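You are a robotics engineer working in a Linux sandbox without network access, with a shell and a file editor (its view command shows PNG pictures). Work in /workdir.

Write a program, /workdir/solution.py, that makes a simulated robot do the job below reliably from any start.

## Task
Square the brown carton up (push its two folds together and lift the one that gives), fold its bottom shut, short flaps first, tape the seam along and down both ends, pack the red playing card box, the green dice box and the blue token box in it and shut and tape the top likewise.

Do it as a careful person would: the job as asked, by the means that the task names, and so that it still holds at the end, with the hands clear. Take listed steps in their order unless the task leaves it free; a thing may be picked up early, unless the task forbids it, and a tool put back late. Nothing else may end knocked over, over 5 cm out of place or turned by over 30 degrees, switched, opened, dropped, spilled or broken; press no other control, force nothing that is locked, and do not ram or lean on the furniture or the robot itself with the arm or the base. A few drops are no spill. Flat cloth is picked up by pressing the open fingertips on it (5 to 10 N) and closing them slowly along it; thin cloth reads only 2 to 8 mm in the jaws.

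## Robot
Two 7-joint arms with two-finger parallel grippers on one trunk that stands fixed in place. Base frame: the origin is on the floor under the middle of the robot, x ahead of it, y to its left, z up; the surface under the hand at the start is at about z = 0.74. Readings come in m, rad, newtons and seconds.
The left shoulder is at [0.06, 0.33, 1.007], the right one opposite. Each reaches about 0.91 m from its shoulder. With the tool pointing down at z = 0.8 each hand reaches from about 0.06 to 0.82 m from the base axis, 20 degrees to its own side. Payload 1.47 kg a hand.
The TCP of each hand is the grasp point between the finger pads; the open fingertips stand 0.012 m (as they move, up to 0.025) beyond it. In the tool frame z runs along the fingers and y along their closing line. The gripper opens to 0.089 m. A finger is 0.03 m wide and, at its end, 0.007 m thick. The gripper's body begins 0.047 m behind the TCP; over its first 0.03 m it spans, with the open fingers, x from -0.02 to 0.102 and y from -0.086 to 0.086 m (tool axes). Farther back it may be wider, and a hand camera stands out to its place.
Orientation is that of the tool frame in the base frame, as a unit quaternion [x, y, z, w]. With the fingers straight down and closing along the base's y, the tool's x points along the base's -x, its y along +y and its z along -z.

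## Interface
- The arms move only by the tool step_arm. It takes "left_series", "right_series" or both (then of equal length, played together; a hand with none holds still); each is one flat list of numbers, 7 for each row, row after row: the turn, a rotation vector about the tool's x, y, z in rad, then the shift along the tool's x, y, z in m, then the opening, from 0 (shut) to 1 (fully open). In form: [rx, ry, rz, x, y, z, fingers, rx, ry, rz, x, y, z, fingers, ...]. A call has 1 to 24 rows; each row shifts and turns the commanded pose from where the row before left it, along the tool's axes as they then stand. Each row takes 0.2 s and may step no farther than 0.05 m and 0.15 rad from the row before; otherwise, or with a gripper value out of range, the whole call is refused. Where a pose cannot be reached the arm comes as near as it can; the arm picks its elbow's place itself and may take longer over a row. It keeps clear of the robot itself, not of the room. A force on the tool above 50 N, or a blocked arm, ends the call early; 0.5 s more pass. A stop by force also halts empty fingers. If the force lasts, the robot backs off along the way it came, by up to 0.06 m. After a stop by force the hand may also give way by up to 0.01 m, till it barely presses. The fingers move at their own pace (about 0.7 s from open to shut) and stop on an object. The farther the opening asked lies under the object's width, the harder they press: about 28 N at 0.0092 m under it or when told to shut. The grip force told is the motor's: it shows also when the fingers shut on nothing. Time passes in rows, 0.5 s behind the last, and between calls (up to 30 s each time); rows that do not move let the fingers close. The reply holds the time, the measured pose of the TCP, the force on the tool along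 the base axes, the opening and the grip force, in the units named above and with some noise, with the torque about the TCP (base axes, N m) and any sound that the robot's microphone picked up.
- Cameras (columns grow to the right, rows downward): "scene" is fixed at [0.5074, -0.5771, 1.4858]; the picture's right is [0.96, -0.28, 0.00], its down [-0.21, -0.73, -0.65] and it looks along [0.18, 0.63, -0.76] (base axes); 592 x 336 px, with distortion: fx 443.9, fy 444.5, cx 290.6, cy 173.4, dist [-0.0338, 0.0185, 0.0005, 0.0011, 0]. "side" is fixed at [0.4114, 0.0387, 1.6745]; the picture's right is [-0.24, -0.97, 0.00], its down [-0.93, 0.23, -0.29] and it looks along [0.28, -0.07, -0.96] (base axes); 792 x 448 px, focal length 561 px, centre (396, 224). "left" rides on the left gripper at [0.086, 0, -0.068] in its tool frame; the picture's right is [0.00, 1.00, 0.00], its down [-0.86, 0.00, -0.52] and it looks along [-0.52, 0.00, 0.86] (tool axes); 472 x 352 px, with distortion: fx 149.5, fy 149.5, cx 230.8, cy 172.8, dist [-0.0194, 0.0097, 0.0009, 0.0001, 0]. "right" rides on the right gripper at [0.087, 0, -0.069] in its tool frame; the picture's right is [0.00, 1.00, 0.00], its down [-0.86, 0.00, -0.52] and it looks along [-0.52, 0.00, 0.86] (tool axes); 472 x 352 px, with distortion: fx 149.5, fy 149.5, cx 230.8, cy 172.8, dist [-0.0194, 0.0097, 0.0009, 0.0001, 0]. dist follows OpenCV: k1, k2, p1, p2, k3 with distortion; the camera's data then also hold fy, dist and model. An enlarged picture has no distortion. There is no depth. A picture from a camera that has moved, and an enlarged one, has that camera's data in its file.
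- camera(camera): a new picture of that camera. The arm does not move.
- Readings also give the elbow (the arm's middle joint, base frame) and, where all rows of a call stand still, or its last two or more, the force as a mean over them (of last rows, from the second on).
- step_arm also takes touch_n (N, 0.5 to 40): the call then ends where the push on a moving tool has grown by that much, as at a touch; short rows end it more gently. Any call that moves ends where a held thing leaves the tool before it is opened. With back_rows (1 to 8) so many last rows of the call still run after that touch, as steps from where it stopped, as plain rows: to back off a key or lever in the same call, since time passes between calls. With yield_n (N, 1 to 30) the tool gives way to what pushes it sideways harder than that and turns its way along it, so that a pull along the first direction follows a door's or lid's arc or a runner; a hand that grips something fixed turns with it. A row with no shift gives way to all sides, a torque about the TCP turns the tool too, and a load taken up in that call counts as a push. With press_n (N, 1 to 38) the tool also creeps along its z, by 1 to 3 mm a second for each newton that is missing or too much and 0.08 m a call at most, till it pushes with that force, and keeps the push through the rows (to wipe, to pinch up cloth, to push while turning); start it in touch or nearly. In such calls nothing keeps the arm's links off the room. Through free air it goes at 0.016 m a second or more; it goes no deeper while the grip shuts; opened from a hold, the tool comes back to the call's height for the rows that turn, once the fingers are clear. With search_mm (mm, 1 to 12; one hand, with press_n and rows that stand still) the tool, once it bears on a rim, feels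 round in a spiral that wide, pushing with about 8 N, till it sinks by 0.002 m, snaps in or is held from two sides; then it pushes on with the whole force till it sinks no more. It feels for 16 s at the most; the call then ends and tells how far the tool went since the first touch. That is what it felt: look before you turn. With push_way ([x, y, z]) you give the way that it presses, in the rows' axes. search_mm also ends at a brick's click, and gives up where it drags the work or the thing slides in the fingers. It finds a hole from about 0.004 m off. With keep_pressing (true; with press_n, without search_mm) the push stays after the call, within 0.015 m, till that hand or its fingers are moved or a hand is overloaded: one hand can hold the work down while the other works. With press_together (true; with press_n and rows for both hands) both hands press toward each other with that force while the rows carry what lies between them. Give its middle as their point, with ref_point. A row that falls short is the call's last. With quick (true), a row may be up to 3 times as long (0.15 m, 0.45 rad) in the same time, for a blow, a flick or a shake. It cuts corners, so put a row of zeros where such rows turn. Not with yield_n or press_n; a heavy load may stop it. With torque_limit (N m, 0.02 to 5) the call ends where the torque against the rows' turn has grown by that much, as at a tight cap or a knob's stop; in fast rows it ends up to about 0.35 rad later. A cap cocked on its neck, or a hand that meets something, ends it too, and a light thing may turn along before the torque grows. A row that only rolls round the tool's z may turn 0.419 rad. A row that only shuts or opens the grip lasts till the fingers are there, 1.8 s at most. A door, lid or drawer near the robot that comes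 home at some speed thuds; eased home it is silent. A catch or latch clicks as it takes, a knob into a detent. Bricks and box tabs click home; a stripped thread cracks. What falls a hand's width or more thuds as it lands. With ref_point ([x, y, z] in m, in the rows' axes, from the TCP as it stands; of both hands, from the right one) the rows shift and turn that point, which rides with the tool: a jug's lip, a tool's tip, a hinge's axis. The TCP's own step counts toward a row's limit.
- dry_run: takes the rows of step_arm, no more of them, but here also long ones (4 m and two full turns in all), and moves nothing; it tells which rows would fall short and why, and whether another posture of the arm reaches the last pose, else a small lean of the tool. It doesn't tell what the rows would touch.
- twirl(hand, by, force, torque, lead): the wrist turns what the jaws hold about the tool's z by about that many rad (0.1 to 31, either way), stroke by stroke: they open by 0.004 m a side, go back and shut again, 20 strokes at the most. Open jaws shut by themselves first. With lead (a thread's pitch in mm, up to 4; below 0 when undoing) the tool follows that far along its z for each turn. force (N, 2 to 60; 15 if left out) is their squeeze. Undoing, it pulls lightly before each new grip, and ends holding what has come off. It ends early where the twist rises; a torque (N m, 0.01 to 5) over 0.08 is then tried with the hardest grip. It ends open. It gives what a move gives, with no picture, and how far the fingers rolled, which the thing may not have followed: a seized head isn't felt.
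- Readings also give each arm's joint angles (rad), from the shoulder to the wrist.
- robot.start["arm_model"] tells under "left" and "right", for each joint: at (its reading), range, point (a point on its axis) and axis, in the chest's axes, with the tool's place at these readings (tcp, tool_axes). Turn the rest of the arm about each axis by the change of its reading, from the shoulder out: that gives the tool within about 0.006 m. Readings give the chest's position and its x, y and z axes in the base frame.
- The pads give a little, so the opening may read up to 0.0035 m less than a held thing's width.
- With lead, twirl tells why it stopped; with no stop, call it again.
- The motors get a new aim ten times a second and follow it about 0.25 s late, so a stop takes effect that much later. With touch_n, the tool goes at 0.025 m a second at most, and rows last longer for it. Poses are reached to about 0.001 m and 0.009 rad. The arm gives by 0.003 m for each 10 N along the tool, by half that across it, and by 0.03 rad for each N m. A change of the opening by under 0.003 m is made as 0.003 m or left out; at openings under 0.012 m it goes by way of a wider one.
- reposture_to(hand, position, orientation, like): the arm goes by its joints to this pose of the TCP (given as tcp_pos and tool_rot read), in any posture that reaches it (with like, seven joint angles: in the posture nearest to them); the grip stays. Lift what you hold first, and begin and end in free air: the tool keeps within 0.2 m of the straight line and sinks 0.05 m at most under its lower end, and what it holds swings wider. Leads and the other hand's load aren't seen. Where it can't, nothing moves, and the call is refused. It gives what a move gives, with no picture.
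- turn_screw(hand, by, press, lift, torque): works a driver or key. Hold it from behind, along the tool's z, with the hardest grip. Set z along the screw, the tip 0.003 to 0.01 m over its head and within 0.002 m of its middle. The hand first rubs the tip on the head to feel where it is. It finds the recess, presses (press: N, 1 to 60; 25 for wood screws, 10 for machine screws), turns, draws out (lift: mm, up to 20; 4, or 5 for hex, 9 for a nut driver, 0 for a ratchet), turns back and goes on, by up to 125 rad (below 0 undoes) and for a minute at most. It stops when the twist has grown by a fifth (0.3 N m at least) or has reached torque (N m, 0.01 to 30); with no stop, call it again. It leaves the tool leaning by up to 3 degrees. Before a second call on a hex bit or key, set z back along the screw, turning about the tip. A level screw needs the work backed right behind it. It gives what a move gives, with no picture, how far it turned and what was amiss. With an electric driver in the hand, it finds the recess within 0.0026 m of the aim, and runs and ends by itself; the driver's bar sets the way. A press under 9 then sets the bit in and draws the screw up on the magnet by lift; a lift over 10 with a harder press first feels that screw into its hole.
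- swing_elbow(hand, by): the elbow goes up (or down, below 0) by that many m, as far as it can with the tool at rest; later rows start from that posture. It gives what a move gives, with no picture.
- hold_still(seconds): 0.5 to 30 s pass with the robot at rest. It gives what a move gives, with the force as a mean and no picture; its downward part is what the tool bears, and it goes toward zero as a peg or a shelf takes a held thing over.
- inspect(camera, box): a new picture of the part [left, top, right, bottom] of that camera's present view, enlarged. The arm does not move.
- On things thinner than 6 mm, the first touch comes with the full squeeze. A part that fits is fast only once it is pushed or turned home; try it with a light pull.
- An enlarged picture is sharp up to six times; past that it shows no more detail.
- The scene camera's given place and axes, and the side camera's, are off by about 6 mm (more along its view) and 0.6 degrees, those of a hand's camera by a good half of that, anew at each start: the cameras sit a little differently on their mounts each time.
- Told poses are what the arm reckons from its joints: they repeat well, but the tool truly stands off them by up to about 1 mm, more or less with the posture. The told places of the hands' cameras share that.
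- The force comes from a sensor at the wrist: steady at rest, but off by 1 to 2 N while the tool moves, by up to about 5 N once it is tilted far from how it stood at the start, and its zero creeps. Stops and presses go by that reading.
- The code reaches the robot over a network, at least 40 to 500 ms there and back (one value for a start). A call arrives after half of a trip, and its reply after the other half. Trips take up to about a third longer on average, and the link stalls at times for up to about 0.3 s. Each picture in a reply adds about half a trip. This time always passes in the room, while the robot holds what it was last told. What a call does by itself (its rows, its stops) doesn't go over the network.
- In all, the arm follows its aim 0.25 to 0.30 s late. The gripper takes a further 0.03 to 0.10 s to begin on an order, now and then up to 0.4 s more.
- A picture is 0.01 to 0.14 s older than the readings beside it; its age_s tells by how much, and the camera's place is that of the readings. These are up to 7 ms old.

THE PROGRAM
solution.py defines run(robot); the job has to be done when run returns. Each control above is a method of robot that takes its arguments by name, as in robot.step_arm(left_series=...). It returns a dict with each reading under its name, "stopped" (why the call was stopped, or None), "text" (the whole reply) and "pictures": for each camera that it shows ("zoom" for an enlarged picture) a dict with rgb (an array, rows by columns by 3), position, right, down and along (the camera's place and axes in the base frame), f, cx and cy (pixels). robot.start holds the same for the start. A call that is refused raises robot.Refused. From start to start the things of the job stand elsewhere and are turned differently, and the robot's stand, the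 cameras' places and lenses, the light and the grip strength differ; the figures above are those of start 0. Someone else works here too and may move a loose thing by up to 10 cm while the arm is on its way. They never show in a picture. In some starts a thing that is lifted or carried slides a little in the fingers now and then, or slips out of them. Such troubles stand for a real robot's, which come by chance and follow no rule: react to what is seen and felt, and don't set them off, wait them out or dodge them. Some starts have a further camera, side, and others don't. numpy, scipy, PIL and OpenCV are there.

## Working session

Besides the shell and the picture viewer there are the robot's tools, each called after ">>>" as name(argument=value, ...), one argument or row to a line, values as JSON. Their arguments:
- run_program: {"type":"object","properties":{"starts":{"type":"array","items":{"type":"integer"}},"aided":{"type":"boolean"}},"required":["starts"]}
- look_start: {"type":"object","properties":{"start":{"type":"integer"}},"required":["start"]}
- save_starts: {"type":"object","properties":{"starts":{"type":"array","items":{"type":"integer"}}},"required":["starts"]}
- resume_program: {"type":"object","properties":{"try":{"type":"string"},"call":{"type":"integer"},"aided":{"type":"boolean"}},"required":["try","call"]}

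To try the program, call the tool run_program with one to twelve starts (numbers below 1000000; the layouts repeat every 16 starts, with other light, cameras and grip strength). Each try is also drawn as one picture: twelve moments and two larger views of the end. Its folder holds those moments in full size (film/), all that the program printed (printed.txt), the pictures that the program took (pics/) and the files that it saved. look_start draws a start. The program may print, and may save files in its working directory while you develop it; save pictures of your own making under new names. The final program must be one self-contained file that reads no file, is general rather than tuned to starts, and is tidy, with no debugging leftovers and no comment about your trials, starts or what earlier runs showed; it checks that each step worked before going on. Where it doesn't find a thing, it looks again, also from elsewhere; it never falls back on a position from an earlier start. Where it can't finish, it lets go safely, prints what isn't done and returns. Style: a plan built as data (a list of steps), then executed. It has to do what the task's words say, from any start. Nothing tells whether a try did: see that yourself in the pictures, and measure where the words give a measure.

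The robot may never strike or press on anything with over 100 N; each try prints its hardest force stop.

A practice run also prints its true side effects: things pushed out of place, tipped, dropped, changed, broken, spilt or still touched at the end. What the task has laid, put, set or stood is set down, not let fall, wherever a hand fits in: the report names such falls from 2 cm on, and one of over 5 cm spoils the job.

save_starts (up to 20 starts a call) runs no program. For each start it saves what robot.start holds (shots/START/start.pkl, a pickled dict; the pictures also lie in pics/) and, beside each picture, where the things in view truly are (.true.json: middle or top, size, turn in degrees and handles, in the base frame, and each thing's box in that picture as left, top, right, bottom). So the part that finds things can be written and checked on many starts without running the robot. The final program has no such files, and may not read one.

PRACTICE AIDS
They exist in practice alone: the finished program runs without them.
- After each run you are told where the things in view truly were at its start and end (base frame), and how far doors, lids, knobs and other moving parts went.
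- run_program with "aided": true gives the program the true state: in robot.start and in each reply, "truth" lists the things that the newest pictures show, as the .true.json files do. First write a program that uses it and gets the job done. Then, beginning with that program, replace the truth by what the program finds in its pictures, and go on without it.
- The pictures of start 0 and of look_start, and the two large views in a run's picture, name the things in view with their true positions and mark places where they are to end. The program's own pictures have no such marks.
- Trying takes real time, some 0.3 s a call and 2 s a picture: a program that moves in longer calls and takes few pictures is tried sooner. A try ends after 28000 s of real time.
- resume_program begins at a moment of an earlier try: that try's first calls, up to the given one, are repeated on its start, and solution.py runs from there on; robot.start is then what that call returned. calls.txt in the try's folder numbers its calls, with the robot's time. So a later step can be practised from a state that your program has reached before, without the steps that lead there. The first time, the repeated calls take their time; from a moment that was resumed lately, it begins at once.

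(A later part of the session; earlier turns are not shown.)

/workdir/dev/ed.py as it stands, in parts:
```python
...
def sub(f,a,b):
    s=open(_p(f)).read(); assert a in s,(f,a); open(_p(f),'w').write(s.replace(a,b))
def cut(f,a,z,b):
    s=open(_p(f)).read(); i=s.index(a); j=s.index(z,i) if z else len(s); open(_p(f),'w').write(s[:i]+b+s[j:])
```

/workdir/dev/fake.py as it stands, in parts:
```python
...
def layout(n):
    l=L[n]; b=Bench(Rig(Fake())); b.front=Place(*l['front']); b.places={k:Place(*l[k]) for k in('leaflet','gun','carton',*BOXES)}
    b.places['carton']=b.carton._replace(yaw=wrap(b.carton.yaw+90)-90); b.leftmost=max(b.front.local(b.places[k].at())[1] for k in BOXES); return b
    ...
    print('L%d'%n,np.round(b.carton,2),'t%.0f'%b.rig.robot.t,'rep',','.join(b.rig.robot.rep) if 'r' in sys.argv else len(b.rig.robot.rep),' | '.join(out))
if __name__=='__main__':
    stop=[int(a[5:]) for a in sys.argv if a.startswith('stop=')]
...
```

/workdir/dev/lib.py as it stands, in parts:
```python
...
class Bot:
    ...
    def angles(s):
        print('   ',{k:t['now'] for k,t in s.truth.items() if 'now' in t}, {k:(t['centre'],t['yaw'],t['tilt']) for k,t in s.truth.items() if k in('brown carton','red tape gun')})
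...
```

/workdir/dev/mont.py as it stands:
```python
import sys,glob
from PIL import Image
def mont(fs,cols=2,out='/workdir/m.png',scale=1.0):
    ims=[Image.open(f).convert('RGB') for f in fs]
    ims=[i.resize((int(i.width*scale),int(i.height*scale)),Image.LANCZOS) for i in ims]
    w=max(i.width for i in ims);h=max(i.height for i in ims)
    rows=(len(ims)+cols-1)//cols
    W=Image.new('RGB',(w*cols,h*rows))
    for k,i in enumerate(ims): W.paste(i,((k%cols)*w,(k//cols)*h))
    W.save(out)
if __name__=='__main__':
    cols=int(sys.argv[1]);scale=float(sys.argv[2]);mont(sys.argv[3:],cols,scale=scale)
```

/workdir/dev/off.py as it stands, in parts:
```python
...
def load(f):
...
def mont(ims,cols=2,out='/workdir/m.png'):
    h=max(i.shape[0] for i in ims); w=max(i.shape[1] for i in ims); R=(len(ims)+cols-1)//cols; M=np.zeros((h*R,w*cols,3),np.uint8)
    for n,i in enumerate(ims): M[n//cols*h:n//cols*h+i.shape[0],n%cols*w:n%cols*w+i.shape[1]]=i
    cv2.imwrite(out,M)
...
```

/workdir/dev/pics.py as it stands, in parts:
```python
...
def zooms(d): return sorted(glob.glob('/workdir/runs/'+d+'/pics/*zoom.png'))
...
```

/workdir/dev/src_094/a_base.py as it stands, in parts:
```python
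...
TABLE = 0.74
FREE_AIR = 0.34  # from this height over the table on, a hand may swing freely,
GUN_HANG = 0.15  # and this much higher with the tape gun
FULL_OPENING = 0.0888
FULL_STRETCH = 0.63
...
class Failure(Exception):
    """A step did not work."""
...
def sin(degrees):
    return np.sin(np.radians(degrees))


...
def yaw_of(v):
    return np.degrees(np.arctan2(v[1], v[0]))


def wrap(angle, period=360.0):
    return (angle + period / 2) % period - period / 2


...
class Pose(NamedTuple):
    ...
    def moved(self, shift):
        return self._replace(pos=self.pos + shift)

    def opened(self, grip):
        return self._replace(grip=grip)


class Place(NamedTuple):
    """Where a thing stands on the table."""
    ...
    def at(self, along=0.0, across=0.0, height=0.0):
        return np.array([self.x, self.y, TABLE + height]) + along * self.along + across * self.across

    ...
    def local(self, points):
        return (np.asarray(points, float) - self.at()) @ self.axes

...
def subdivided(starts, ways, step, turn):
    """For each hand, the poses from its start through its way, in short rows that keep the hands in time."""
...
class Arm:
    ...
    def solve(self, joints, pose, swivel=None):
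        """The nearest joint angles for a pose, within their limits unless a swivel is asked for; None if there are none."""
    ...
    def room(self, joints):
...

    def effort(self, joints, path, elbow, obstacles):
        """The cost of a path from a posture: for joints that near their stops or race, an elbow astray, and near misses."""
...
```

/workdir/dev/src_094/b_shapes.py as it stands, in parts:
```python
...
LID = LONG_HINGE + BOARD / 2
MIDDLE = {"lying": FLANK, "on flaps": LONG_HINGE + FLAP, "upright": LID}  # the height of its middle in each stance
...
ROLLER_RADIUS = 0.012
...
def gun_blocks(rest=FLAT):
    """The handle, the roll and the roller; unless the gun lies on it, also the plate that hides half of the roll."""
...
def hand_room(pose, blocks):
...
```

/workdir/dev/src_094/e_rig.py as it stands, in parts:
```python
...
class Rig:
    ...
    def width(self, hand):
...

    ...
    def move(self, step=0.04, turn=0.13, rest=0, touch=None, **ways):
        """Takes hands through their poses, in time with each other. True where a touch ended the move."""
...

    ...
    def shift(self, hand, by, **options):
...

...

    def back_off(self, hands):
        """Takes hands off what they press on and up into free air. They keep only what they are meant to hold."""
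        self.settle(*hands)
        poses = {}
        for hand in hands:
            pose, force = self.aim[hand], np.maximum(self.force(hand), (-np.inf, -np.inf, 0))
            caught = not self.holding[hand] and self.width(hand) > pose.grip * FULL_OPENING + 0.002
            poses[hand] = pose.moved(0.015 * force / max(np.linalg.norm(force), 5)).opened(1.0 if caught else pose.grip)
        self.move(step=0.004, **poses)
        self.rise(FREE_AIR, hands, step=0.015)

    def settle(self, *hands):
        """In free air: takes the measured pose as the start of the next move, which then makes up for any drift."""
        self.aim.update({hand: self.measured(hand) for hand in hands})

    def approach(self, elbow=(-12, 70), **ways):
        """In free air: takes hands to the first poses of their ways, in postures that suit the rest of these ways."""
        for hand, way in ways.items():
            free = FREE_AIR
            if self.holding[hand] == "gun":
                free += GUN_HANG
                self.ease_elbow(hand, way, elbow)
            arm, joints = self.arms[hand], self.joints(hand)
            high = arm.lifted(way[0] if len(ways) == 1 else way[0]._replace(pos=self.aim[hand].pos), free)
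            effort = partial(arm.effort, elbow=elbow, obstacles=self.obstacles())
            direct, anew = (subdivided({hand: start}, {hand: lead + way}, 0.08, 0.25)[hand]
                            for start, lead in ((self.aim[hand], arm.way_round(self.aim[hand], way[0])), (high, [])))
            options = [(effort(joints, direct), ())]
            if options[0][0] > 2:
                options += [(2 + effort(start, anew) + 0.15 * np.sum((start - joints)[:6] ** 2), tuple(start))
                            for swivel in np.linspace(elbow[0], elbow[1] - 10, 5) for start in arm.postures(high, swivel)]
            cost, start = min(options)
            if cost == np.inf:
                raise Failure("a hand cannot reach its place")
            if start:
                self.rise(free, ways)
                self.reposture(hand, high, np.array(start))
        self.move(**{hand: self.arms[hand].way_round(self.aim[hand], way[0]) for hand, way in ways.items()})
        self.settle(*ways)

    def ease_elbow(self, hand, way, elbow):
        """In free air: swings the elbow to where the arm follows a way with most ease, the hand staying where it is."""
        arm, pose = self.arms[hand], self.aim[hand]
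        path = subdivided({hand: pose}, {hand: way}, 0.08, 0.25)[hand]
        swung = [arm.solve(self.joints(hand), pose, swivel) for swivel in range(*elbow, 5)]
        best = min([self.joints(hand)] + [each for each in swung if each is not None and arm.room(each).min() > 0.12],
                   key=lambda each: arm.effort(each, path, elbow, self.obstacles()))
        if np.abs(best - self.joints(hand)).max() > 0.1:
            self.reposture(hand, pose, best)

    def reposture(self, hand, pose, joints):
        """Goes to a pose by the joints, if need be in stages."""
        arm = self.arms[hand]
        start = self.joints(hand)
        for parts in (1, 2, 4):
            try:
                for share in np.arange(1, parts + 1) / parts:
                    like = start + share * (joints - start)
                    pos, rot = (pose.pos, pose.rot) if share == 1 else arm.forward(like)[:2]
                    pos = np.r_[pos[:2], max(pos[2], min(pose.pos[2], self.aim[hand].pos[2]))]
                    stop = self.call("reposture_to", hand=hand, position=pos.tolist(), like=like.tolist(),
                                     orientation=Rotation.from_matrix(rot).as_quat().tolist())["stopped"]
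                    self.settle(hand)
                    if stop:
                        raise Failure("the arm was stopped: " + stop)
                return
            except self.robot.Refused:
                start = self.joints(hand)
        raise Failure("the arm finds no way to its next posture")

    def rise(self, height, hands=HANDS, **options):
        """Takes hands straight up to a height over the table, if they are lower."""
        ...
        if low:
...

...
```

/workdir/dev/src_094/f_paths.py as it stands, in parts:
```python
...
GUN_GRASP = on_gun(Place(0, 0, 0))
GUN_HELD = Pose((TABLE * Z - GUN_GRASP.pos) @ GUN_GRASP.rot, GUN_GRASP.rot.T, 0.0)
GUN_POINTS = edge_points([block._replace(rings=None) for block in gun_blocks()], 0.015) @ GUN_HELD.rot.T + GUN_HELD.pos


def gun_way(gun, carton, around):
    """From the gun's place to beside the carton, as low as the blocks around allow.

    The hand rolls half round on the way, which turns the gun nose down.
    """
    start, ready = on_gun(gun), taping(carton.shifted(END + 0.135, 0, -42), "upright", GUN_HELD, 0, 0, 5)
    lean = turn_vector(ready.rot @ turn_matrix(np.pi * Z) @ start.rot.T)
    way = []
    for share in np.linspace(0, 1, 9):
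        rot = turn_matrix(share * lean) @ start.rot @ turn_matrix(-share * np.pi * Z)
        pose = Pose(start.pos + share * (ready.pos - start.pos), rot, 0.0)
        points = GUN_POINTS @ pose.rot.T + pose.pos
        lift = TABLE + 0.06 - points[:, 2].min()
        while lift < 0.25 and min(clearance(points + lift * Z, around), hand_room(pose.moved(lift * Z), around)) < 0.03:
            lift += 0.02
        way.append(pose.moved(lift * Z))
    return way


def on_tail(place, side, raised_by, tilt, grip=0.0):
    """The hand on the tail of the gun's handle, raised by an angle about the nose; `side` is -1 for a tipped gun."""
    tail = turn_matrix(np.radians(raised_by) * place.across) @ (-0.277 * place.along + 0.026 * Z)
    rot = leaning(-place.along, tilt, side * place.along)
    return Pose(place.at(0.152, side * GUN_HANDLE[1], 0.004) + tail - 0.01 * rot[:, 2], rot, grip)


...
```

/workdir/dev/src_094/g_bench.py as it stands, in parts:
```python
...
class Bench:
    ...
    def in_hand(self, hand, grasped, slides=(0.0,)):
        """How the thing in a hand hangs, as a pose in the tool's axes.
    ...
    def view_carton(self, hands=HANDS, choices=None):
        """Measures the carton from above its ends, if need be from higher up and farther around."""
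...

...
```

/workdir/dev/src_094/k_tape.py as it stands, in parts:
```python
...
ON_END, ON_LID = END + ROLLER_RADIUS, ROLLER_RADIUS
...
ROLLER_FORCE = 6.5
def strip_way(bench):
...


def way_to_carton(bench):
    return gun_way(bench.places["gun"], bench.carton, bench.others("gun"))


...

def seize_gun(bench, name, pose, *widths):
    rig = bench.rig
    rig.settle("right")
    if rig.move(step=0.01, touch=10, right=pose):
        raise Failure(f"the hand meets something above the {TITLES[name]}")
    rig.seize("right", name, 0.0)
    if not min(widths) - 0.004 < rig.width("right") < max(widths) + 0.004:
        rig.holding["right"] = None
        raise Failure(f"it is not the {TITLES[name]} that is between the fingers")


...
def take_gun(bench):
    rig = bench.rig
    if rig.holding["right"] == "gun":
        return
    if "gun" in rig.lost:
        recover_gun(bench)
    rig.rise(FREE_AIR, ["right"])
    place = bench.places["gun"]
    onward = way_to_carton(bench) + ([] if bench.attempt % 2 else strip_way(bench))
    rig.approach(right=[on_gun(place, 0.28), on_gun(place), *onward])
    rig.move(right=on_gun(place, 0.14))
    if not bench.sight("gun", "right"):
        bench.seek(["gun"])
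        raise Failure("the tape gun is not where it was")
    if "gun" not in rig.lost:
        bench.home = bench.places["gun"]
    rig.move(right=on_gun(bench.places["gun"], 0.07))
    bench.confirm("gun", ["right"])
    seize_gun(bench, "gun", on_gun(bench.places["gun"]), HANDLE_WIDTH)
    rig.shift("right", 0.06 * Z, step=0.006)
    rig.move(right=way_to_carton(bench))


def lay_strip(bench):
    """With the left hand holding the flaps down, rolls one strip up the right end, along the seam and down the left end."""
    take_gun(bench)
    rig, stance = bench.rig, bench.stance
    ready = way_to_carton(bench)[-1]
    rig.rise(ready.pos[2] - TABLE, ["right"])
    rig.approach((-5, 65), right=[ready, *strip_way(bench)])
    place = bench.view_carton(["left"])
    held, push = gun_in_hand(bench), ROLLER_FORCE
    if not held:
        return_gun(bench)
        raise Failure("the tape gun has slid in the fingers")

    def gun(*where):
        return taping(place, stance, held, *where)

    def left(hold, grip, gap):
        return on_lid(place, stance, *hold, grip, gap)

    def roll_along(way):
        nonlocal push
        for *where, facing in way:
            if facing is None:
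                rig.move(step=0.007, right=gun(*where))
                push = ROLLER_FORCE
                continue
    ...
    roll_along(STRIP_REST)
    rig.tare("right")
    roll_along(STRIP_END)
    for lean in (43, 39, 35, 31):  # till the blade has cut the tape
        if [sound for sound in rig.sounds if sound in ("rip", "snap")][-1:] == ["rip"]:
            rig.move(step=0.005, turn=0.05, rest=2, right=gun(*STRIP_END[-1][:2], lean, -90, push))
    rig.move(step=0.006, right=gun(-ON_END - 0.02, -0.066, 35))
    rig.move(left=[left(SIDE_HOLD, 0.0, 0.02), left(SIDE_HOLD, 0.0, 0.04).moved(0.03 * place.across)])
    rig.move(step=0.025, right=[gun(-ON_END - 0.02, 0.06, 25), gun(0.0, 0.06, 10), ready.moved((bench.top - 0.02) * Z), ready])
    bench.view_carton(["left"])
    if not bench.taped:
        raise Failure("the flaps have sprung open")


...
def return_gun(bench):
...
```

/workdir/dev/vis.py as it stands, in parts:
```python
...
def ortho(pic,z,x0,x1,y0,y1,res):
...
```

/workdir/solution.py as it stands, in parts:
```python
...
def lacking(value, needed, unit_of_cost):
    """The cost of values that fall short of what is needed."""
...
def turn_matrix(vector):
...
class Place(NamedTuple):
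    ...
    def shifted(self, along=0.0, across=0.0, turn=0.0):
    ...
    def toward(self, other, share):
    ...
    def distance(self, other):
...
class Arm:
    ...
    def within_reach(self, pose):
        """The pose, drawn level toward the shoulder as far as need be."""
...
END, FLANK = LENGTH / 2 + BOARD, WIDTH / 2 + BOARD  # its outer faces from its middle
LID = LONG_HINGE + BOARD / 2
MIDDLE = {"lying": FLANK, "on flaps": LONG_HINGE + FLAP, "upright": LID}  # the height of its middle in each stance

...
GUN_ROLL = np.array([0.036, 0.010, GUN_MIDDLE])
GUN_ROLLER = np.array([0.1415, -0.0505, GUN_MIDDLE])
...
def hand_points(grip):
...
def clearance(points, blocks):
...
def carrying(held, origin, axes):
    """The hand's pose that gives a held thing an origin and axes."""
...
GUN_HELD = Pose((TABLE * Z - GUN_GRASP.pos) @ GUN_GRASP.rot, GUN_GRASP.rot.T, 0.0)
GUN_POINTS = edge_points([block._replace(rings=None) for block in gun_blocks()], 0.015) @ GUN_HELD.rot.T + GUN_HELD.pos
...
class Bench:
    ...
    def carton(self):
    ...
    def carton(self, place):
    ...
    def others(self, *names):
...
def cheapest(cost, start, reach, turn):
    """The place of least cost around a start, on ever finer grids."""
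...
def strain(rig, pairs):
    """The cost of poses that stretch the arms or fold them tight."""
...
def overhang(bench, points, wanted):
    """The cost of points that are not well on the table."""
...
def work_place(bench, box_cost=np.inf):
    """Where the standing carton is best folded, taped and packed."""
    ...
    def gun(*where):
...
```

View /workdir/m.png

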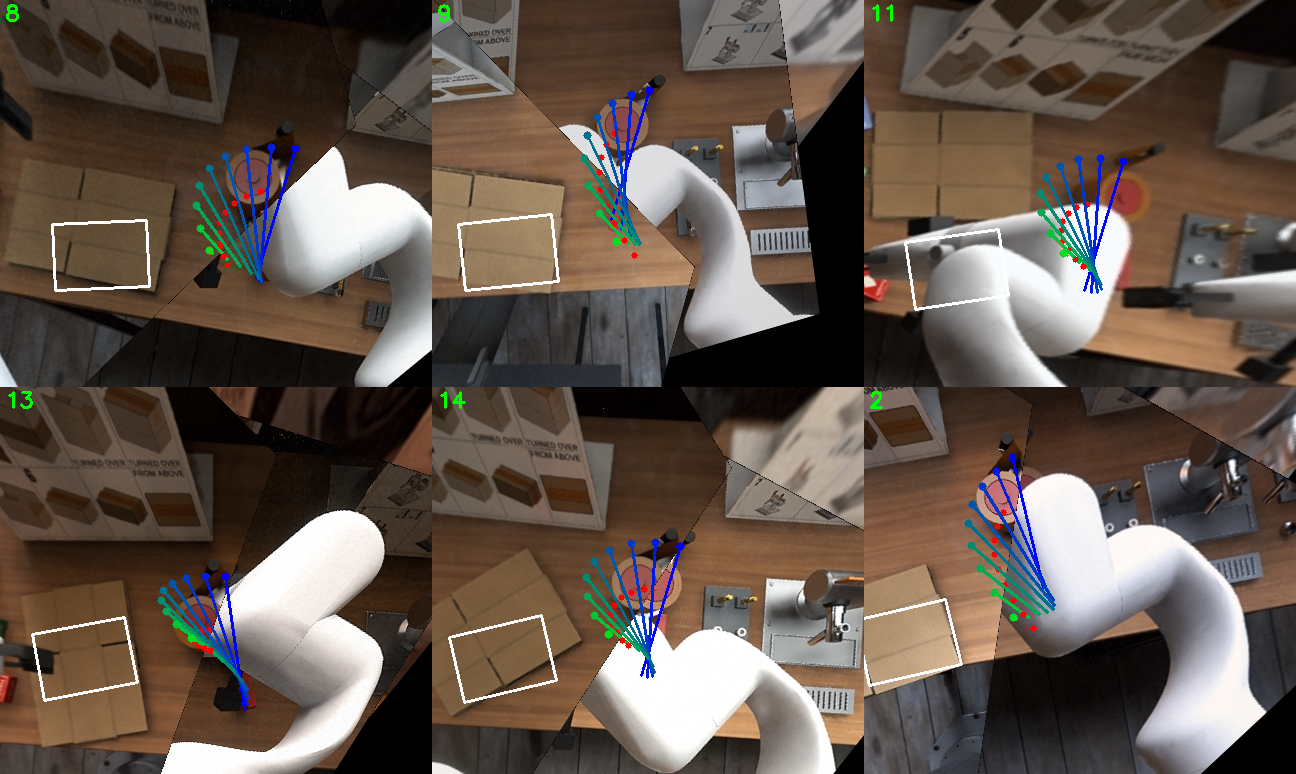

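```bash
cd /workdir/runs; for r in 065_start26 065_start29 065_start31 065_start34 065_start39; do echo == $r; grep -E "take_gun|ease_elbow|return_gun|lay_strip>approach|tape>approach" $r/log.txt | grep " R " | sed -E 's/F\[[^]]*\] //; s/TEXT.*//' | head -22 | cut -c1-110; done | head -90
```

```text
== 065_start26
106 t216 take_gun>rise R w88.8/0 e0.3 sw-13 q[0.4 1.6 1. ] 
107 t219 take_gun>approach>reposture R w88.8/0 e233.6 sw59 q[-0.5  0.7 -0.6] 
108 t221 take_gun>approach R w48.9/0 e0.7 sw58 q[-0.5  0.7 -0.6] 
109 t222 take_gun R w48.9/0 e1.2 sw55 q[-0.6  0.4 -0.7] 
111 t224 take_gun R w48.9/0 e0.9 sw54 q[-0.7  0.3 -0.7] 
113 t228 take_gun>seize_handle R w48.9/0 e0.8 sw54 q[-0.7  0.1 -0.8] 
114 t230 take_gun>seize_handle>seize R w21.9/28 e0.6 sw54 q[-0.7  0.1 -0.8] 
115 t232 take_gun R w21.9/28 e1.0 sw54 q[-0.7  0.2 -0.7] 
116 t238 take_gun R w21.9/28 e1.0 sw30 q[-1.4  0.6 -1.9] 
117 t239 take_gun R w21.9/28 e1.4 sw30 q[-1.4  0.7 -2. ] 
118 t240 tape>approach>ease_elbow R w21.9/28 e0.4 sw32 q[-1.4  0.7 -1.9] 
119 t242 tape>approach R w21.9/28 e0.8 sw32 q[-1.4  0.7 -1.9] 
166 t326 return_gun>approach R w21.9/28 e1.3 sw27 q[-1.3  0.6 -2. ] 
167 t332 return_gun R w21.9/28 e1.5 sw49 q[-0.6  0.2 -0.9] 
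168 t333 return_gun R w21.9/28 e1.3 sw51 q[-0.6  0.2 -0.8] 
170 t334 return_gun R w21.9/28 e0.4 sw53 q[-0.6  0.1 -0.9] 
171 t337 return_gun>lower R w21.9/28 e7.1 sw53 q[-0.6  0.1 -0.9] 
172 t338 return_gun>lower R w48.3/0 e0.3 sw53 q[-0.6  0.1 -0.9] 
173 t340 return_gun R w48.9/0 e2.1 sw51 q[-0.5  0.4 -0.8] 
175 t343 return_gun>rise R w48.3/0 e3.9 sw53 q[-0.3  0.7 -0.7] 
176 t347 return_gun>approach R w88.8/0 e3.4 sw1 q[0.2 1.6 1.1] 
354 t715 take_gun>rise R w88.8/0 e1.1 sw-3 q[0.3 1.6 1. ] 
== 065_start29
130 t281 take_gun>rise R w88.8/0 e0.7 sw1 q[0.2 1.5 1.1] 
131 t284 take_gun>approach>reposture R w88.8/0 e188.1 sw58 q[-0.3  0.7 -0.6] 
132 t286 take_gun>approach R w48.8/0 e0.7 sw58 q[-0.4  0.7 -0.7] 
133 t288 take_gun R w48.8/0 e1.3 sw51 q[-0.5  0.3 -0.8] 
135 t290 take_gun R w48.8/0 e0.8 sw49 q[-0.5  0.1 -0.9] 
137 t295 take_gun>seize_handle R w48.8/0 e0.3 sw47 q[-0.5 -0.1 -1. ] 
138 t296 take_gun>seize_handle>seize R w22.1/24 e0.5 sw47 q[-0.5 -0.1 -1. ] 
139 t299 take_gun R w22.1/24 e1.1 sw48 q[-0.5  0.1 -0.9] 
140 t305 take_gun R w22.1/24 e1.5 sw22 q[-1.2  0.5 -1.9] 
141 t306 take_gun R w22.1/24 e1.3 sw22 q[-1.2  0.5 -2. ] 
142 t308 tape>approach>ease_elbow R w22.1/24 e0.5 sw37 q[-1.4  0.8 -1.9] 
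143 t309 tape>approach R w22.1/24 e0.7 sw37 q[-1.4  0.8 -2. ] 
193 t409 return_gun>approach R w22.1/24 e1.0 sw32 q[-1.4  0.7 -2. ] 
194 t415 return_gun R w22.1/24 e0.3 sw56 q[-1.1  0.2 -0.6] 
195 t416 return_gun R w22.1/23 e0.5 sw58 q[-1.1  0.2 -0.5] 
197 t418 return_gun R w22.1/24 e0.1 sw55 q[-1.1  0.1 -0.5] 
198 t420 return_gun>lower R w22.1/24 e8.5 sw52 q[-1.2  0.  -0.5] 
199 t422 return_gun>lower R w48.8/0 e1.5 sw51 q[-1.2  0.  -0.5] 
200 t425 return_gun R w48.8/0 e1.2 sw63 q[-0.9  0.4 -0.5] 
202 t428 return_gun>rise R w48.8/0 e1.2 sw72 q[-0.6  0.8 -0.4] 
203 t432 return_gun>approach R w88.8/0 e1.7 sw4 q[0.2 1.5 1.1] 
368 t781 take_gun>rise R w88.8/0 e0.4 sw2 q[0.2 1.6 1. ] 
== 065_start31
122 t244 take_gun>rise R w88.7/0 e1.0 sw-1 q[0.3 1.5 1.3] 
123 t247 take_gun>approach>reposture R w88.7/0 e118.5 sw56 q[-1.4  0.9  1. ] 
124 t248 take_gun>approach R w49.0/0 e1.0 sw54 q[-1.5  0.8  1.1] 
125 t250 take_gun R w49.0/0 e1.3 sw52 q[-2.   0.7  1.4] 
127 t252 take_gun R w49.0/0 e1.6 sw54 q[-2.2  0.7  1.6] 
129 t256 take_gun>seize_handle R w49.0/0 e0.5 sw59 q[-2.5  0.8  1.7] 
130 t257 take_gun>seize_handle>seize R w22.1/25 e0.5 sw59 q[-2.5  0.8  1.7] 
131 t260 take_gun R w22.1/25 e0.5 sw55 q[-2.3  0.8  1.6] 
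132 t265 take_gun R w22.1/25 e1.3 sw31 q[-1.4  0.9 -1.6] 
133 t266 take_gun R w22.1/25 e0.6 sw32 q[-1.4  0.9 -1.7] 
134 t268 tape>approach>ease_elbow R w22.1/25 e0.5 sw5 q[-1.1  0.5 -1.9] 
135 t270 tape>approach R w22.1/25 e0.8 sw5 q[-1.   0.5 -1.9] 
188 t361 return_gun>approach>ease_elbow R w22.1/26 e0.4 sw-12 q[-0.6  0.3 -2.2] 
189 t363 return_gun>approach R w22.1/24 e0.8 sw-12 q[-0.6  0.3 -2.2] 
190 t370 return_gun R w22.1/25 e0.8 sw-14 q[-0.2 -0.5  0.3] 
191 t371 return_gun R w22.1/25 e1.2 sw-15 q[-0.2 -0.6  0.4] 
193 t372 return_gun R w22.1/25 e0.8 sw-22 q[-0.2 -0.7  0.5] 
194 t375 return_gun>lower R w22.1/24 e7.9 sw-27 q[-0.2 -0.8  0.6] 
195 t376 return_gun>lower R w49.0/0 e0.1 sw-27 q[-0.2 -0.8  0.6] 
196 t378 return_gun R w49.0/0 e0.5 sw-8 q[-0.2 -0.3  0.3] 
198 t382 return_gun>rise R w49.0/0 e1.8 sw-11 q[ 0.3  0.3 -0.1] 
199 t385 return_gun>approach R w88.7/0 e1.7 sw2 q[0.2 1.5 1.3] 
== 065_start34
110 t226 take_gun>rise R w88.8/0 e0.9 sw42 q[-0.3  1.5  1.7] 
111 t231 take_gun>approach R w48.8/0 e1.2 sw79 q[-1.1  0.8 -0.1] 
112 t233 take_gun R w48.8/0 e1.5 sw76 q[-1.4  0.6 -0. ] 
114 t236 take_gun R w48.8/0 e1.9 sw75 q[-1.5  0.5 -0. ] 
116 t240 take_gun>seize_handle R w48.8/0 e1.2 sw74 q[-1.6  0.4  0. ] 
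117 t241 take_gun>seize_handle>seize R w22.0/28 e0.8 sw74 q[-1.6  0.4  0. ] 
118 t244 take_gun R w22.0/27 e0.7 sw75 q[-1.5  0.5  0. ] 
119 t250 take_gun R w22.0/28 e1.8 sw37 q[-1.5  1.  -1.6] 
120 t250 take_gun R w22.0/28 e1.6 sw36 q[-1.4  1.  -1.7] 
121 t252 tape>approach>ease_elbow R w22.0/28 e0.6 sw10 q[-1.1  0.6 -1.8] 
122 t254 tape>approach R w22.0/28 e0.7 sw10 q[-1.2  0.6 -1.8] 
170 t341 return_gun>approach>ease_elbow R w22.0/28 e0.5 sw-12 q[-0.6  0.3 -2.2] 
171 t343 return_gun>approach R w22.0/28 e0.7 sw-11 q[-0.6  0.3 -2.2] 
172 t348 return_gun R w22.0/28 e0.5 sw43 q[-0.9  0.1 -0.3] 
173 t349 return_gun R w22.0/28 e1.0 sw46 q[-0.9  0.1 -0.3] 
175 t351 return_gun R w22.0/28 e0.7 sw45 q[-0.9  0.  -0.3] 
176 t353 return_gun>lower R w22.0/28 e6.9 sw44 q[-0.9 -0.  -0.3] 
177 t354 return_gun>lower R w48.8/0 e0.1 sw43 q[-0.9 -0.  -0.3] 
178 t356 return_gun R w48.4/0 e1.2 sw47 q[-0.7  0.3 -0.3] 
180 t359 return_gun>rise R w48.8/0 e3.3 sw51 q[-0.6  0.6 -0.3] 
```

```bash
cd /workdir/runs; grep -l swing_elbow */calls.txt | head; ls 095_start105 095_start105/pics | head -20; grep -n "reposture" 095_start104/calls.txt | head -30 | cut -c1-160; nproc; uptime
```

```text
095_start105:
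calls.txt
film
film.png
pics
printed.txt
solution.py

095_start105/pics:
000_left.json
000_left.png
000_right.json
000_right.png
000_scene.json
000_scene.png
000_side.json
000_side.png
005_zoom.json
005_zoom.png
006_zoom.json
70:70 138.2 s reposture_to
111:111 233.0 s reposture_to
123:123 258.9 s reposture_to
127:127 267.9 s reposture_to
130:130 273.4 s reposture_to
131:131 275.0 s reposture_to
137:137 287.8 s reposture_to
183:183 380.8 s reposture_to
194:194 405.9 s reposture_to
205:205 418.8 s reposture_to
2
 19:45:47 up 22:58,  0 users,  load average: 0.03, 0.01, 0.00
```

```bash
cd /workdir/dev; python - <<'E'
import json,glob,pickle,numpy as np
from off import *
L=pickle.load(open('layouts.pkl','rb'))
names=set()
for s in range(16):
    T={}
    for f in glob.glob(f'/workdir/shots/{s}/pics/*.true.json'):
        for t in json.load(open(f))['things']: T[t['name']]=t
    names|=set(T)
    fr=Place(*L[s]['front']); g=fr.local(Place(*L[s]['gun']).at())
    print(s,'gun',np.round(g[:2],2),round(wrap(L[s]['gun'][2]-fr.yaw)),{k[:14]:np.round(fr.local(t['centre'])[:2],2).tolist() for k,t in T.items() if 'carton' not in k and 'box' not in k and 'gun' not in k and 'centre' in t})
print([n for n in names if 'carton' not in n])
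E
```

```text
0 gun [ 0.22 -0.24] 24 {}
1 gun [ 0.25 -0.28] 4 {}
2 gun [ 0.29 -0.25] 6 {}
3 gun [ 0.31 -0.34] 6 {'valve spool': [0.15, -0.51], 'white washer': [0.23, -0.51]}
4 gun [ 0.19 -0.19] 9 {}
5 gun [ 0.23 -0.31] 15 {}
6 gun [ 0.31 -0.34] 19 {}
7 gun [ 0.2  -0.33] 12 {}
8 gun [ 0.28 -0.3 ] 0 {}
9 gun [ 0.31 -0.24] -14 {'valve spool': [0.14, -0.39]}
10 gun [ 0.3 -0.3] 18 {}
11 gun [ 0.29 -0.23] 0 {}
12 gun [ 0.28 -0.23] -8 {}
13 gun [ 0.26 -0.26] 19 {}
14 gun [ 0.28 -0.25] -6 {}
15 gun [ 0.22 -0.21] -22 {}
['red tape gun', 'blue token box', 'green dice box', 'red playing card box', 'white washer', 'valve spool']
```

```bash
cd /workdir/dev; sed -n 1,60p pics.py; echo ----; sed -n 1,40p idx.py; echo; cat ../runs/095_start105/printed.txt | head -12; ls ../runs/095_start105/pics | sed -n 9,30p | tr '\n' ' '
```

```text
"""views from the pictures of final-build runs (hand pose rebuilt from the camera data)"""
from off import *
import json
def pic(f):
    j=json.load(open(f[:-4]+'.json')); j['rgb']=cv2.imread(f)[...,::-1].copy(); return j
def zooms(d): return sorted(glob.glob('/workdir/runs/'+d+'/pics/*zoom.png'))
def hview(f,hand,grip=1.):
    s=pic(f[:-12]+'000_%s.png'%hand); M=np.diag([-1.,1,-1])@np.column_stack([s['right'],s['down'],s['along']]); j=pic(f)
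    R=np.column_stack([j['right'],j['down'],j['along']])@M.T; v=View.of(j)
    v.pose=Pose(np.array(j['position'])-R@np.array([.0865,0,-.0685]),R,grip); v.hand=hand; v.in_the_way=hand_blocks(v.pose)[1:]; return v
def pair(fs):
    vs=[hview(f,h) for f,h in zip(fs,HANDS)]; w=vs[0].in_the_way+vs[1].in_the_way
    for v in vs: v.in_the_way=w
    return vs
def dirs(*pats): return [d.split('/')[-1] for p in pats for d in sorted(glob.glob('/workdir/runs/'+p))]
----
"""idx.py RUN t0 t1 -> list pictures between times; montage"""
import sys,glob,re
from mont import mont
d='/workdir/runs/'+sys.argv[1]; t0,t1=map(float,sys.argv[2:4])
calls=[l.split() for l in open(d+'/calls.txt')]; pics=sorted(glob.glob(d+'/pics/*zoom.png'),key=lambda f:int(re.findall(r'(\d+)_zoom',f)[0]))
ins=[c for c in calls if c[3]=='inspect']; out=[]
for c,p in zip(ins,pics):
    if t0<=float(c[1])<=t1: out.append(p); print(c[0],c[1],p.split('/')[-1],end=' | ')
mont(out,int(sys.argv[4]) if len(sys.argv)>4 else 5,scale=float(sys.argv[5]) if len(sys.argv)>5 else .5)

pack the red playing card box: the red playing card box is not between the fingers
pack the blue token box: the blue token box is not between the fingers
tape the top: the tape gun is not between the fingers
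put the gun back for good: not found: tape gun
put the gun back for good: not found: tape gun
put the gun back for good: not found: tape gun
put the gun back for good: not found: tape gun
put the gun back for good: not found: tape gun
put the gun back for good: not found: tape gun
Not done: put the gun back for good; look the top over; take the hands clear
005_zoom.json 005_zoom.png 006_zoom.json 006_zoom.png 009_zoom.json 009_zoom.png 010_zoom.json 010_zoom.png 012_zoom.json 012_zoom.png 013_zoom.json 013_zoom.png 016_zoom.json 016_zoom.png 017_zoom.json 017_zoom.png 021_zoom.json 021_zoom.png 022_zoom.json 022_zoom.png 023_zoom.json 023_zoom.png 
```

```bash
cd /workdir/dev; cp -r ../src src_ctx16_start; cat ed.py; cat > t_via.py <<'E'
import sys; args=sys.argv[1:]; sys.argv=sys.argv[:1]
from fake import *
import vis, pics, time
GUN_NOSE = np.array([0.155, GUN_ROLLER[1], 0.0]); SKIM=0.018
def nose_down(place, pitch, held=GUN_HELD):
    axes = turn_matrix(np.radians(pitch) * place.across) @ place.axes
    return carrying(held, place.at(height=SKIM) - axes @ GUN_NOSE, axes)
def way_via(arm, gun, via, carton):
    start, ready = gun.shifted(*GUN_NOSE[:2]), carton.shifted(END + 0.135, 0, 228)
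    st = [(start.toward(via, (pitch/84)**3), pitch) for pitch in range(0,85,14)]+[(via.toward(ready, share), 90) for share in (.25,.5,.75,1)]
    return [arm.within_reach(nose_down(*s)) for s in st]
def choose(b):
    arm,home=b.rig.arms['right'],b.places['gun']; around=b.others('gun'); ready=b.carton.shifted(END + 0.135, 0, 228)
    pts=np.r_[GUN_POINTS[::2],hand_points(0.25)[::8]]
    def cost(via):
        poses=[nose_down(via,84),nose_down(via.toward(ready,.33),90),nose_down(via.toward(ready,.66),90)]
        return (strain(b.rig,[{'right':p} for p in poses])+lacking(clearance(np.concatenate([pts@p.rot.T+p.pos for p in poses]),around),.035,.005)
            +lacking(home.local([via.at(),via.at(-0.15,.035)])[:,1],-0.05,.02)+overhang(b,[via.at(-0.15,.035),via.at(0,0.15)],0.1)+(via.distance(home)/.2)**2)
    v=cheapest(cost,home._replace(yaw=45),0.15,45); return v,cost(v)
res=0.0025; x0,x1,y0,y1=0.2,0.95,-0.9,-0.05
def tile(s):
    r=96+s; f0=pics.zooms('%s_start%d'%('094' if r<104 else '095',r))[1]
    im=vis.ortho(pics.pic(f0),0.745,x0,x1,y0,y1,res)
    im=np.ascontiguousarray(im[...,::-1]); f=lambda p:(int((y1-p[1])/res),int((x1-p[0])/res))
    b=layout(s); b.stance='on flaps'; b.angles[:]=90,42,90,42,90; b.carton=work_place(b); c=b.carton
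    cv2.polylines(im,[np.array([f(c.at(a*END,k*FLANK)) for a,k in((1,1),(1,-1),(-1,-1),(-1,1))])],True,(255,255,255),2)
    t=time.time(); via,co=choose(b); print(s,np.round(via,2),'%.1f %.1fs'%(co,time.time()-t))
    for i,p in enumerate(way_via(b.rig.arms['right'],b.places['gun'],via,c)):
        R=p.rot@GUN_HELD.rot; o=p.pos+p.rot@GUN_HELD.pos; nose,tail=o+R@GUN_ROLLER,o+R@(-.153,-.016,.029)
        col=(255-22*i,22*i,0); cv2.line(im,f(nose),f(tail),col,1); cv2.circle(im,f(nose),3,col,-1); cv2.circle(im,f(o+R@GUN_ROLL),2,(0,0,255),-1)
    cv2.line(im,f(via.at()),f(via.at(-.31,.035)),(0,255,255),2)
    cv2.putText(im,str(s),(5,20),0,0.7,(0,255,0),2); return im
if __name__=='__main__': mont([tile(int(s)) for s in args or range(16)],4)
E
python t_via.py
```

```text
def _p(f): return '/workdir/src/'+f+('' if f.endswith('.py') else '.py')
def sub(f,a,b):
    s=open(_p(f)).read(); assert a in s,(f,a); open(_p(f),'w').write(s.replace(a,b))
def cut(f,a,z,b):
    s=open(_p(f)).read(); i=s.index(a); j=s.index(z,i) if z else len(s); open(_p(f),'w').write(s[:i]+b+s[j:])
0 [ 0.69 -0.41 72.  ] 0.5 0.6s
1 [ 0.65 -0.42 72.  ] 0.2 0.6s
2 [ 0.7  -0.32 84.  ] 0.1 0.6s
3 [ 0.5  -0.68 24.  ] 0.0 0.6s
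4 [ 0.58 -0.42 45.  ] 0.1 0.6s
5 [ 0.49 -0.65 30.  ] 0.0 0.6s
6 [ 0.53 -0.63 27.  ] 0.0 0.6s
7 [ 0.44 -0.65 30.  ] 0.0 0.6s
8 [ 0.59 -0.58 42.  ] 0.1 0.6s
9 [  0.76  -0.36 105.  ] 0.5 0.6s
10 [ 0.59 -0.6  42.  ] 0.0 0.6s
11 [ 0.57 -0.5  42.  ] 0.1 0.6s
12 [ 0.7  -0.33 99.  ] 1.8 0.6s
13 [ 0.48 -0.53 12.  ] 0.0 0.6s
14 [ 0.58 -0.48 42.  ] 0.1 0.6s
15 [ 0.77 -0.37 99.  ] 0.6 0.6s
```

View /workdir/m.png

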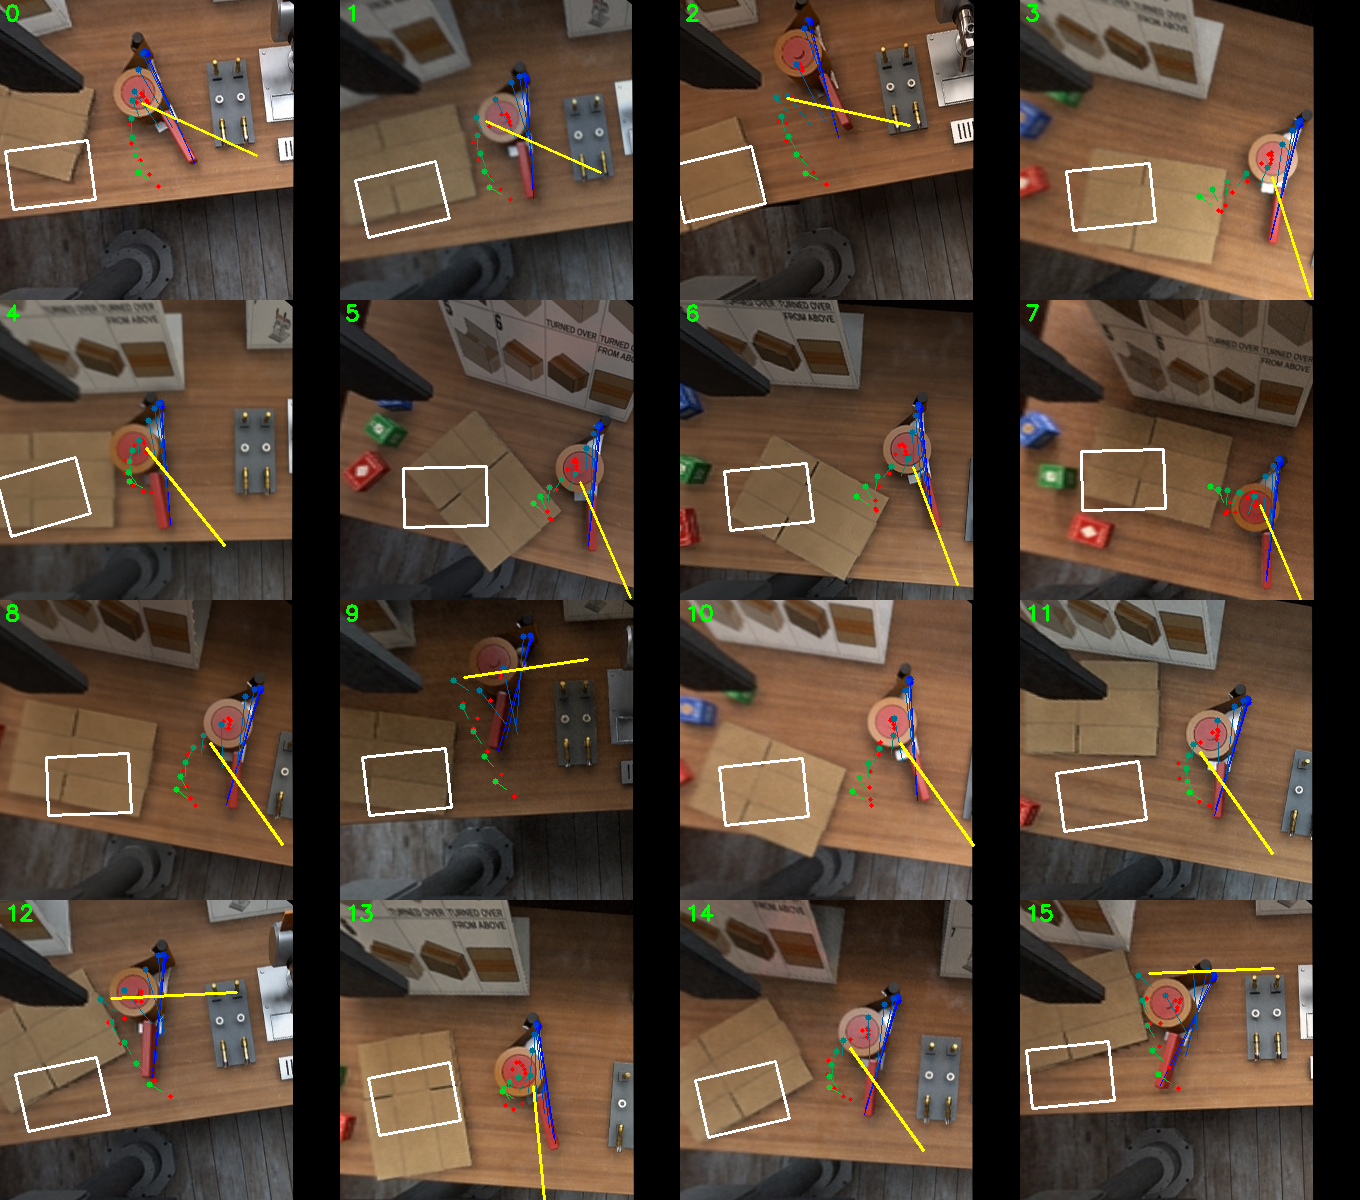

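```bash
cd /workdir/dev; grep -h "HELD gun" ../runs/065_start*/log.txt | cut -c1-120 | head -8; cat x_rollpics.py; python - <<'E'
from ed import *
sub('a_base','''FREE_AIR = 0.34  # from this height over the table on, a hand may swing freely,
GUN_HANG = 0.15  # and this much higher with the tape gun
''','''FREE_AIR = 0.34  # from this height over the table on, a hand may swing freely
SKIM = 0.018     # the heavy tape gun is carried with its nose this high over whatever it would fall on
''')
cut('e_rig','''            free = FREE_AIR
''','''            arm, joints = self.arms[hand], self.joints(hand)
            high''','')
sub('e_rig','pos=self.aim[hand].pos), free)','pos=self.aim[hand].pos), FREE_AIR)')
sub('e_rig','self.rise(free, ways)','self.rise(FREE_AIR, ways)')
cut('e_rig','    def ease_elbow','    def reposture(','''    def ease_elbow(self, hand, way, elbow):
        """In free air: swings the elbow, as far as the robot will, to where the arm follows a way with most ease.

        It goes bit by bit, so that the hand stays where it is.
        """
        arm, pose, joints = self.arms[hand], self.aim[hand], self.joints(hand)
        path, swings = subdivided({hand: pose}, {hand: way}, 0.08, 0.25)[hand], [[joints]]
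        for end, step in zip(elbow, (-8, 8)):
            swing = [joints]
            for swivel in np.arange(arm.swivel(joints) + step, end, step):
                swing = swing + [arm.solve(swing[-1], pose, swivel)]
                if swing[-1] is None or arm.room(swing[-1]).min() < 0.12 or np.abs(swing[-1] - swing[-2]).max() > 0.4:
                    break
                swings.append(swing)
        with suppress(Failure):
            for joints in min(swings, key=lambda swing: arm.effort(swing[-1], path, elbow, self.obstacles()) + len(swing) / 4)[1:]:
                self.reposture(hand, pose, joints)

''')
cut('e_rig','    def back_off','    def settle','''    def back_off(self, *hands):
        """Takes hands off what they press on. They keep only what they are meant to hold."""
        self.settle(*hands)
        poses = {}
        for hand in hands:
            pose, force = self.aim[hand], np.maximum(self.force(hand), (-np.inf, -np.inf, 0))
            caught = not self.holding[hand] and self.width(hand) > pose.grip * FULL_OPENING + 0.002
            poses[hand] = pose.moved(0.015 * force / max(np.linalg.norm(force), 5)).opened(1.0 if caught else pose.grip)
        self.move(step=0.004, **poses)

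''')
cut('f_paths','def gun_way','def on_tail','''def skimming(place, pitch, held):
    """The hand with the gun's middle over a place, its tail raised by an angle and its nose just clear of the table."""
    axes = turn_matrix(np.radians(pitch) * place.across) @ place.axes
    return carrying(held, place.at(height=SKIM + (GUN_ROLLER[0] + ROLLER_RADIUS) * sin(pitch)), axes)


def gun_way(arm, gun, carton, held, around):
    """Stands the gun on its nose over its own place and takes it, turning, to beside the carton and over any blocks around."""
    steep = gun.shifted(0.03)._replace(yaw=yaw_of(gun.at() - arm.shoulder) + 60)
    ready, way = carton.shifted(END + 0.18, 0.02, 228), []
    for place, pitch in ([(gun.toward(steep, (pitch / 84) ** 3), pitch) for pitch in range(0, 85, 14)]
                         + [(steep.toward(ready, share), 90) for share in (0.25, 0.5, 0.75, 1)]):
        pose = arm.within_reach(skimming(place, pitch, held))
        points = (GUN_POINTS @ held.rot.T + held.pos) @ pose.rot.T + pose.pos
        lifts = (lift * Z for lift in np.arange(0, 0.25, 0.02))
        way.append(pose.moved(next((lift for lift in lifts if min(clearance(points + lift, around),
                                                                  hand_room(pose.moved(lift), around)) > 0.015), 0.25 * Z)))
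    return way


''')
sub('f_paths',"for block in gun_blocks()], 0.015) @ GUN_HELD.rot.T + GUN_HELD.pos","for block in gun_blocks()], 0.015)")
cut('k_tape','def way_to_carton','def seize_gun','''def way_to_carton(bench, held=GUN_HELD):
    return gun_way(bench.rig.arms["right"], bench.places["gun"], bench.carton, held, bench.others("gun"))


def gun_in_hand(bench):
    """How the gun hangs in the fingers. If that is not to be seen, it is taken to have slid to the end of its handle."""
    with suppress(Failure):
        return bench.in_hand("right", GUN_GRASP, (0.0, 0.03, 0.06, 0.09))
    return GUN_HELD.moved(0.09 * GUN_HELD.rot[:, 0])


def carry_gun(bench, way):
    """Takes the gun along the rest of a way, from wherever on it the hand is."""
    rig = bench.rig
    rig.move(right=way[np.argmax([np.sum(pose.rot * rig.aim["right"].rot) for pose in way]):])
    rig.settle("right")


def withdraw_gun(bench):
    """Takes the gun from wherever it is at the carton back over the lid, and down beside the right end."""
    rig, place, held = bench.rig, bench.carton, gun_in_hand(bench)
    gun, lid = partial(taping, place, bench.stance, held), MIDDLE[bench.stance] + LID
    along, _, height = place.local(rig.aim["right"].pos + rig.aim["right"].rot @ (held.pos + held.rot @ GUN_ROLLER))
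    if along < ON_END:
        rig.shift("right", max(lid + ON_LID + SKIM - height, 0) * Z, step=0.025)
        rig.move(step=0.025, right=[gun(max(along, 0), ON_LID + SKIM, 10), gun(ON_END + 0.035, ON_LID + SKIM, 5)])
    if along < ON_END + 0.05 and rig.move(step=0.005, touch=4, right=gun(ON_END + 0.035, ON_LID + SKIM - lid, 5)):
        rig.shift("right", SKIM * Z, step=0.006)


''')
sub('k_tape','''    rig.shift("right", 0.06 * Z, step=0.006)
    rig.move(right=way_to_carton(bench))
''','''    rig.shift("right", SKIM * Z, step=0.006)
    carry_gun(bench, way_to_carton(bench))
''')
cut('k_tape','''    ready = way_to_carton(bench)[-1]
''','''    def gun(*where)''','''    held, push = gun_in_hand(bench), ROLLER_FORCE
    ahead, aside, _ = abs(GUN_GRASP.rot @ (held.pos - GUN_HELD.pos))
    if ahead > 0.03 or aside > 0.008:
        return_gun(bench)
        raise Failure("the tape gun has slid in the fingers")
    carry_gun(bench, way_to_carton(bench, held))
    rig.ease_elbow("right", strip_way(bench), (-5, 65))
    place = bench.view_carton(["left"])

''')
sub('k_tape','''    rig.move(step=0.025, right=[gun(-ON_END - 0.02, 0.06, 25), gun(0.0, 0.06, 10), ready.moved((bench.top - 0.02) * Z), ready])
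''','''    withdraw_gun(bench)
''')
E
grep -n "back_off" ../src/*.py
```

```text
122 HELD gun slip [ 1.6  0.6 -1.2] [ 0.  -0.5  0.1] err [ 1.  -1.1 -1.7]
169 HELD gun slip [ 5.8  0.7 -1.1] [ 0.   1.4 -0.2] err [ 0.7 -0.1 -0.3]
370 HELD gun slip [ 0.4  0.6 -1.6] [-0.  -0.1 -0.1] err [ 0.9 -0.4 -0.8]
418 HELD gun slip [ 0.4  0.3 -1. ] [ 0.   0.2 -0.2] err [0.3 0.  0.1]
128 HELD gun slip [ 2.4  0.3 -0.1] [ 0.  -0.4  0.4] err [ 0.5  1.  -2.1]
179 HELD gun slip [ 1.9  0.2 -0.5] [-0.   0.3  0.3] err [ 1.6 -0.4  0.6]
343 HELD gun slip [ 2.7  0.6 -0.3] [ 0.  -0.5  0.2] err [-0.2  0.5 -2.9]
393 HELD gun slip [ 1.8 -0.1 -0.3] [-0.   0.3  0.2] err [ 0.6 -0.8 -0.1]
_mv=Rig.move
def _mv2(s,*a,**k):
    r=_mv(s,*a,**k)
    if any(f.name=='roll' for f in traceback.extract_stack()) and isinstance(k.get('right'),list) and len(k['right'])==13:
        s.call('camera',camera='scene'); s.call('camera',camera='right'); log('ROLLED',[(n,t['centre']) for n,t in fresh(2).items() if n in('right wall','right top flap','left wall')])
    return r
Rig.move=_mv2
../src/e_rig.py:122:    def back_off(self, *hands):
../src/z_plan.py:50:            rig.back_off(hands)
```

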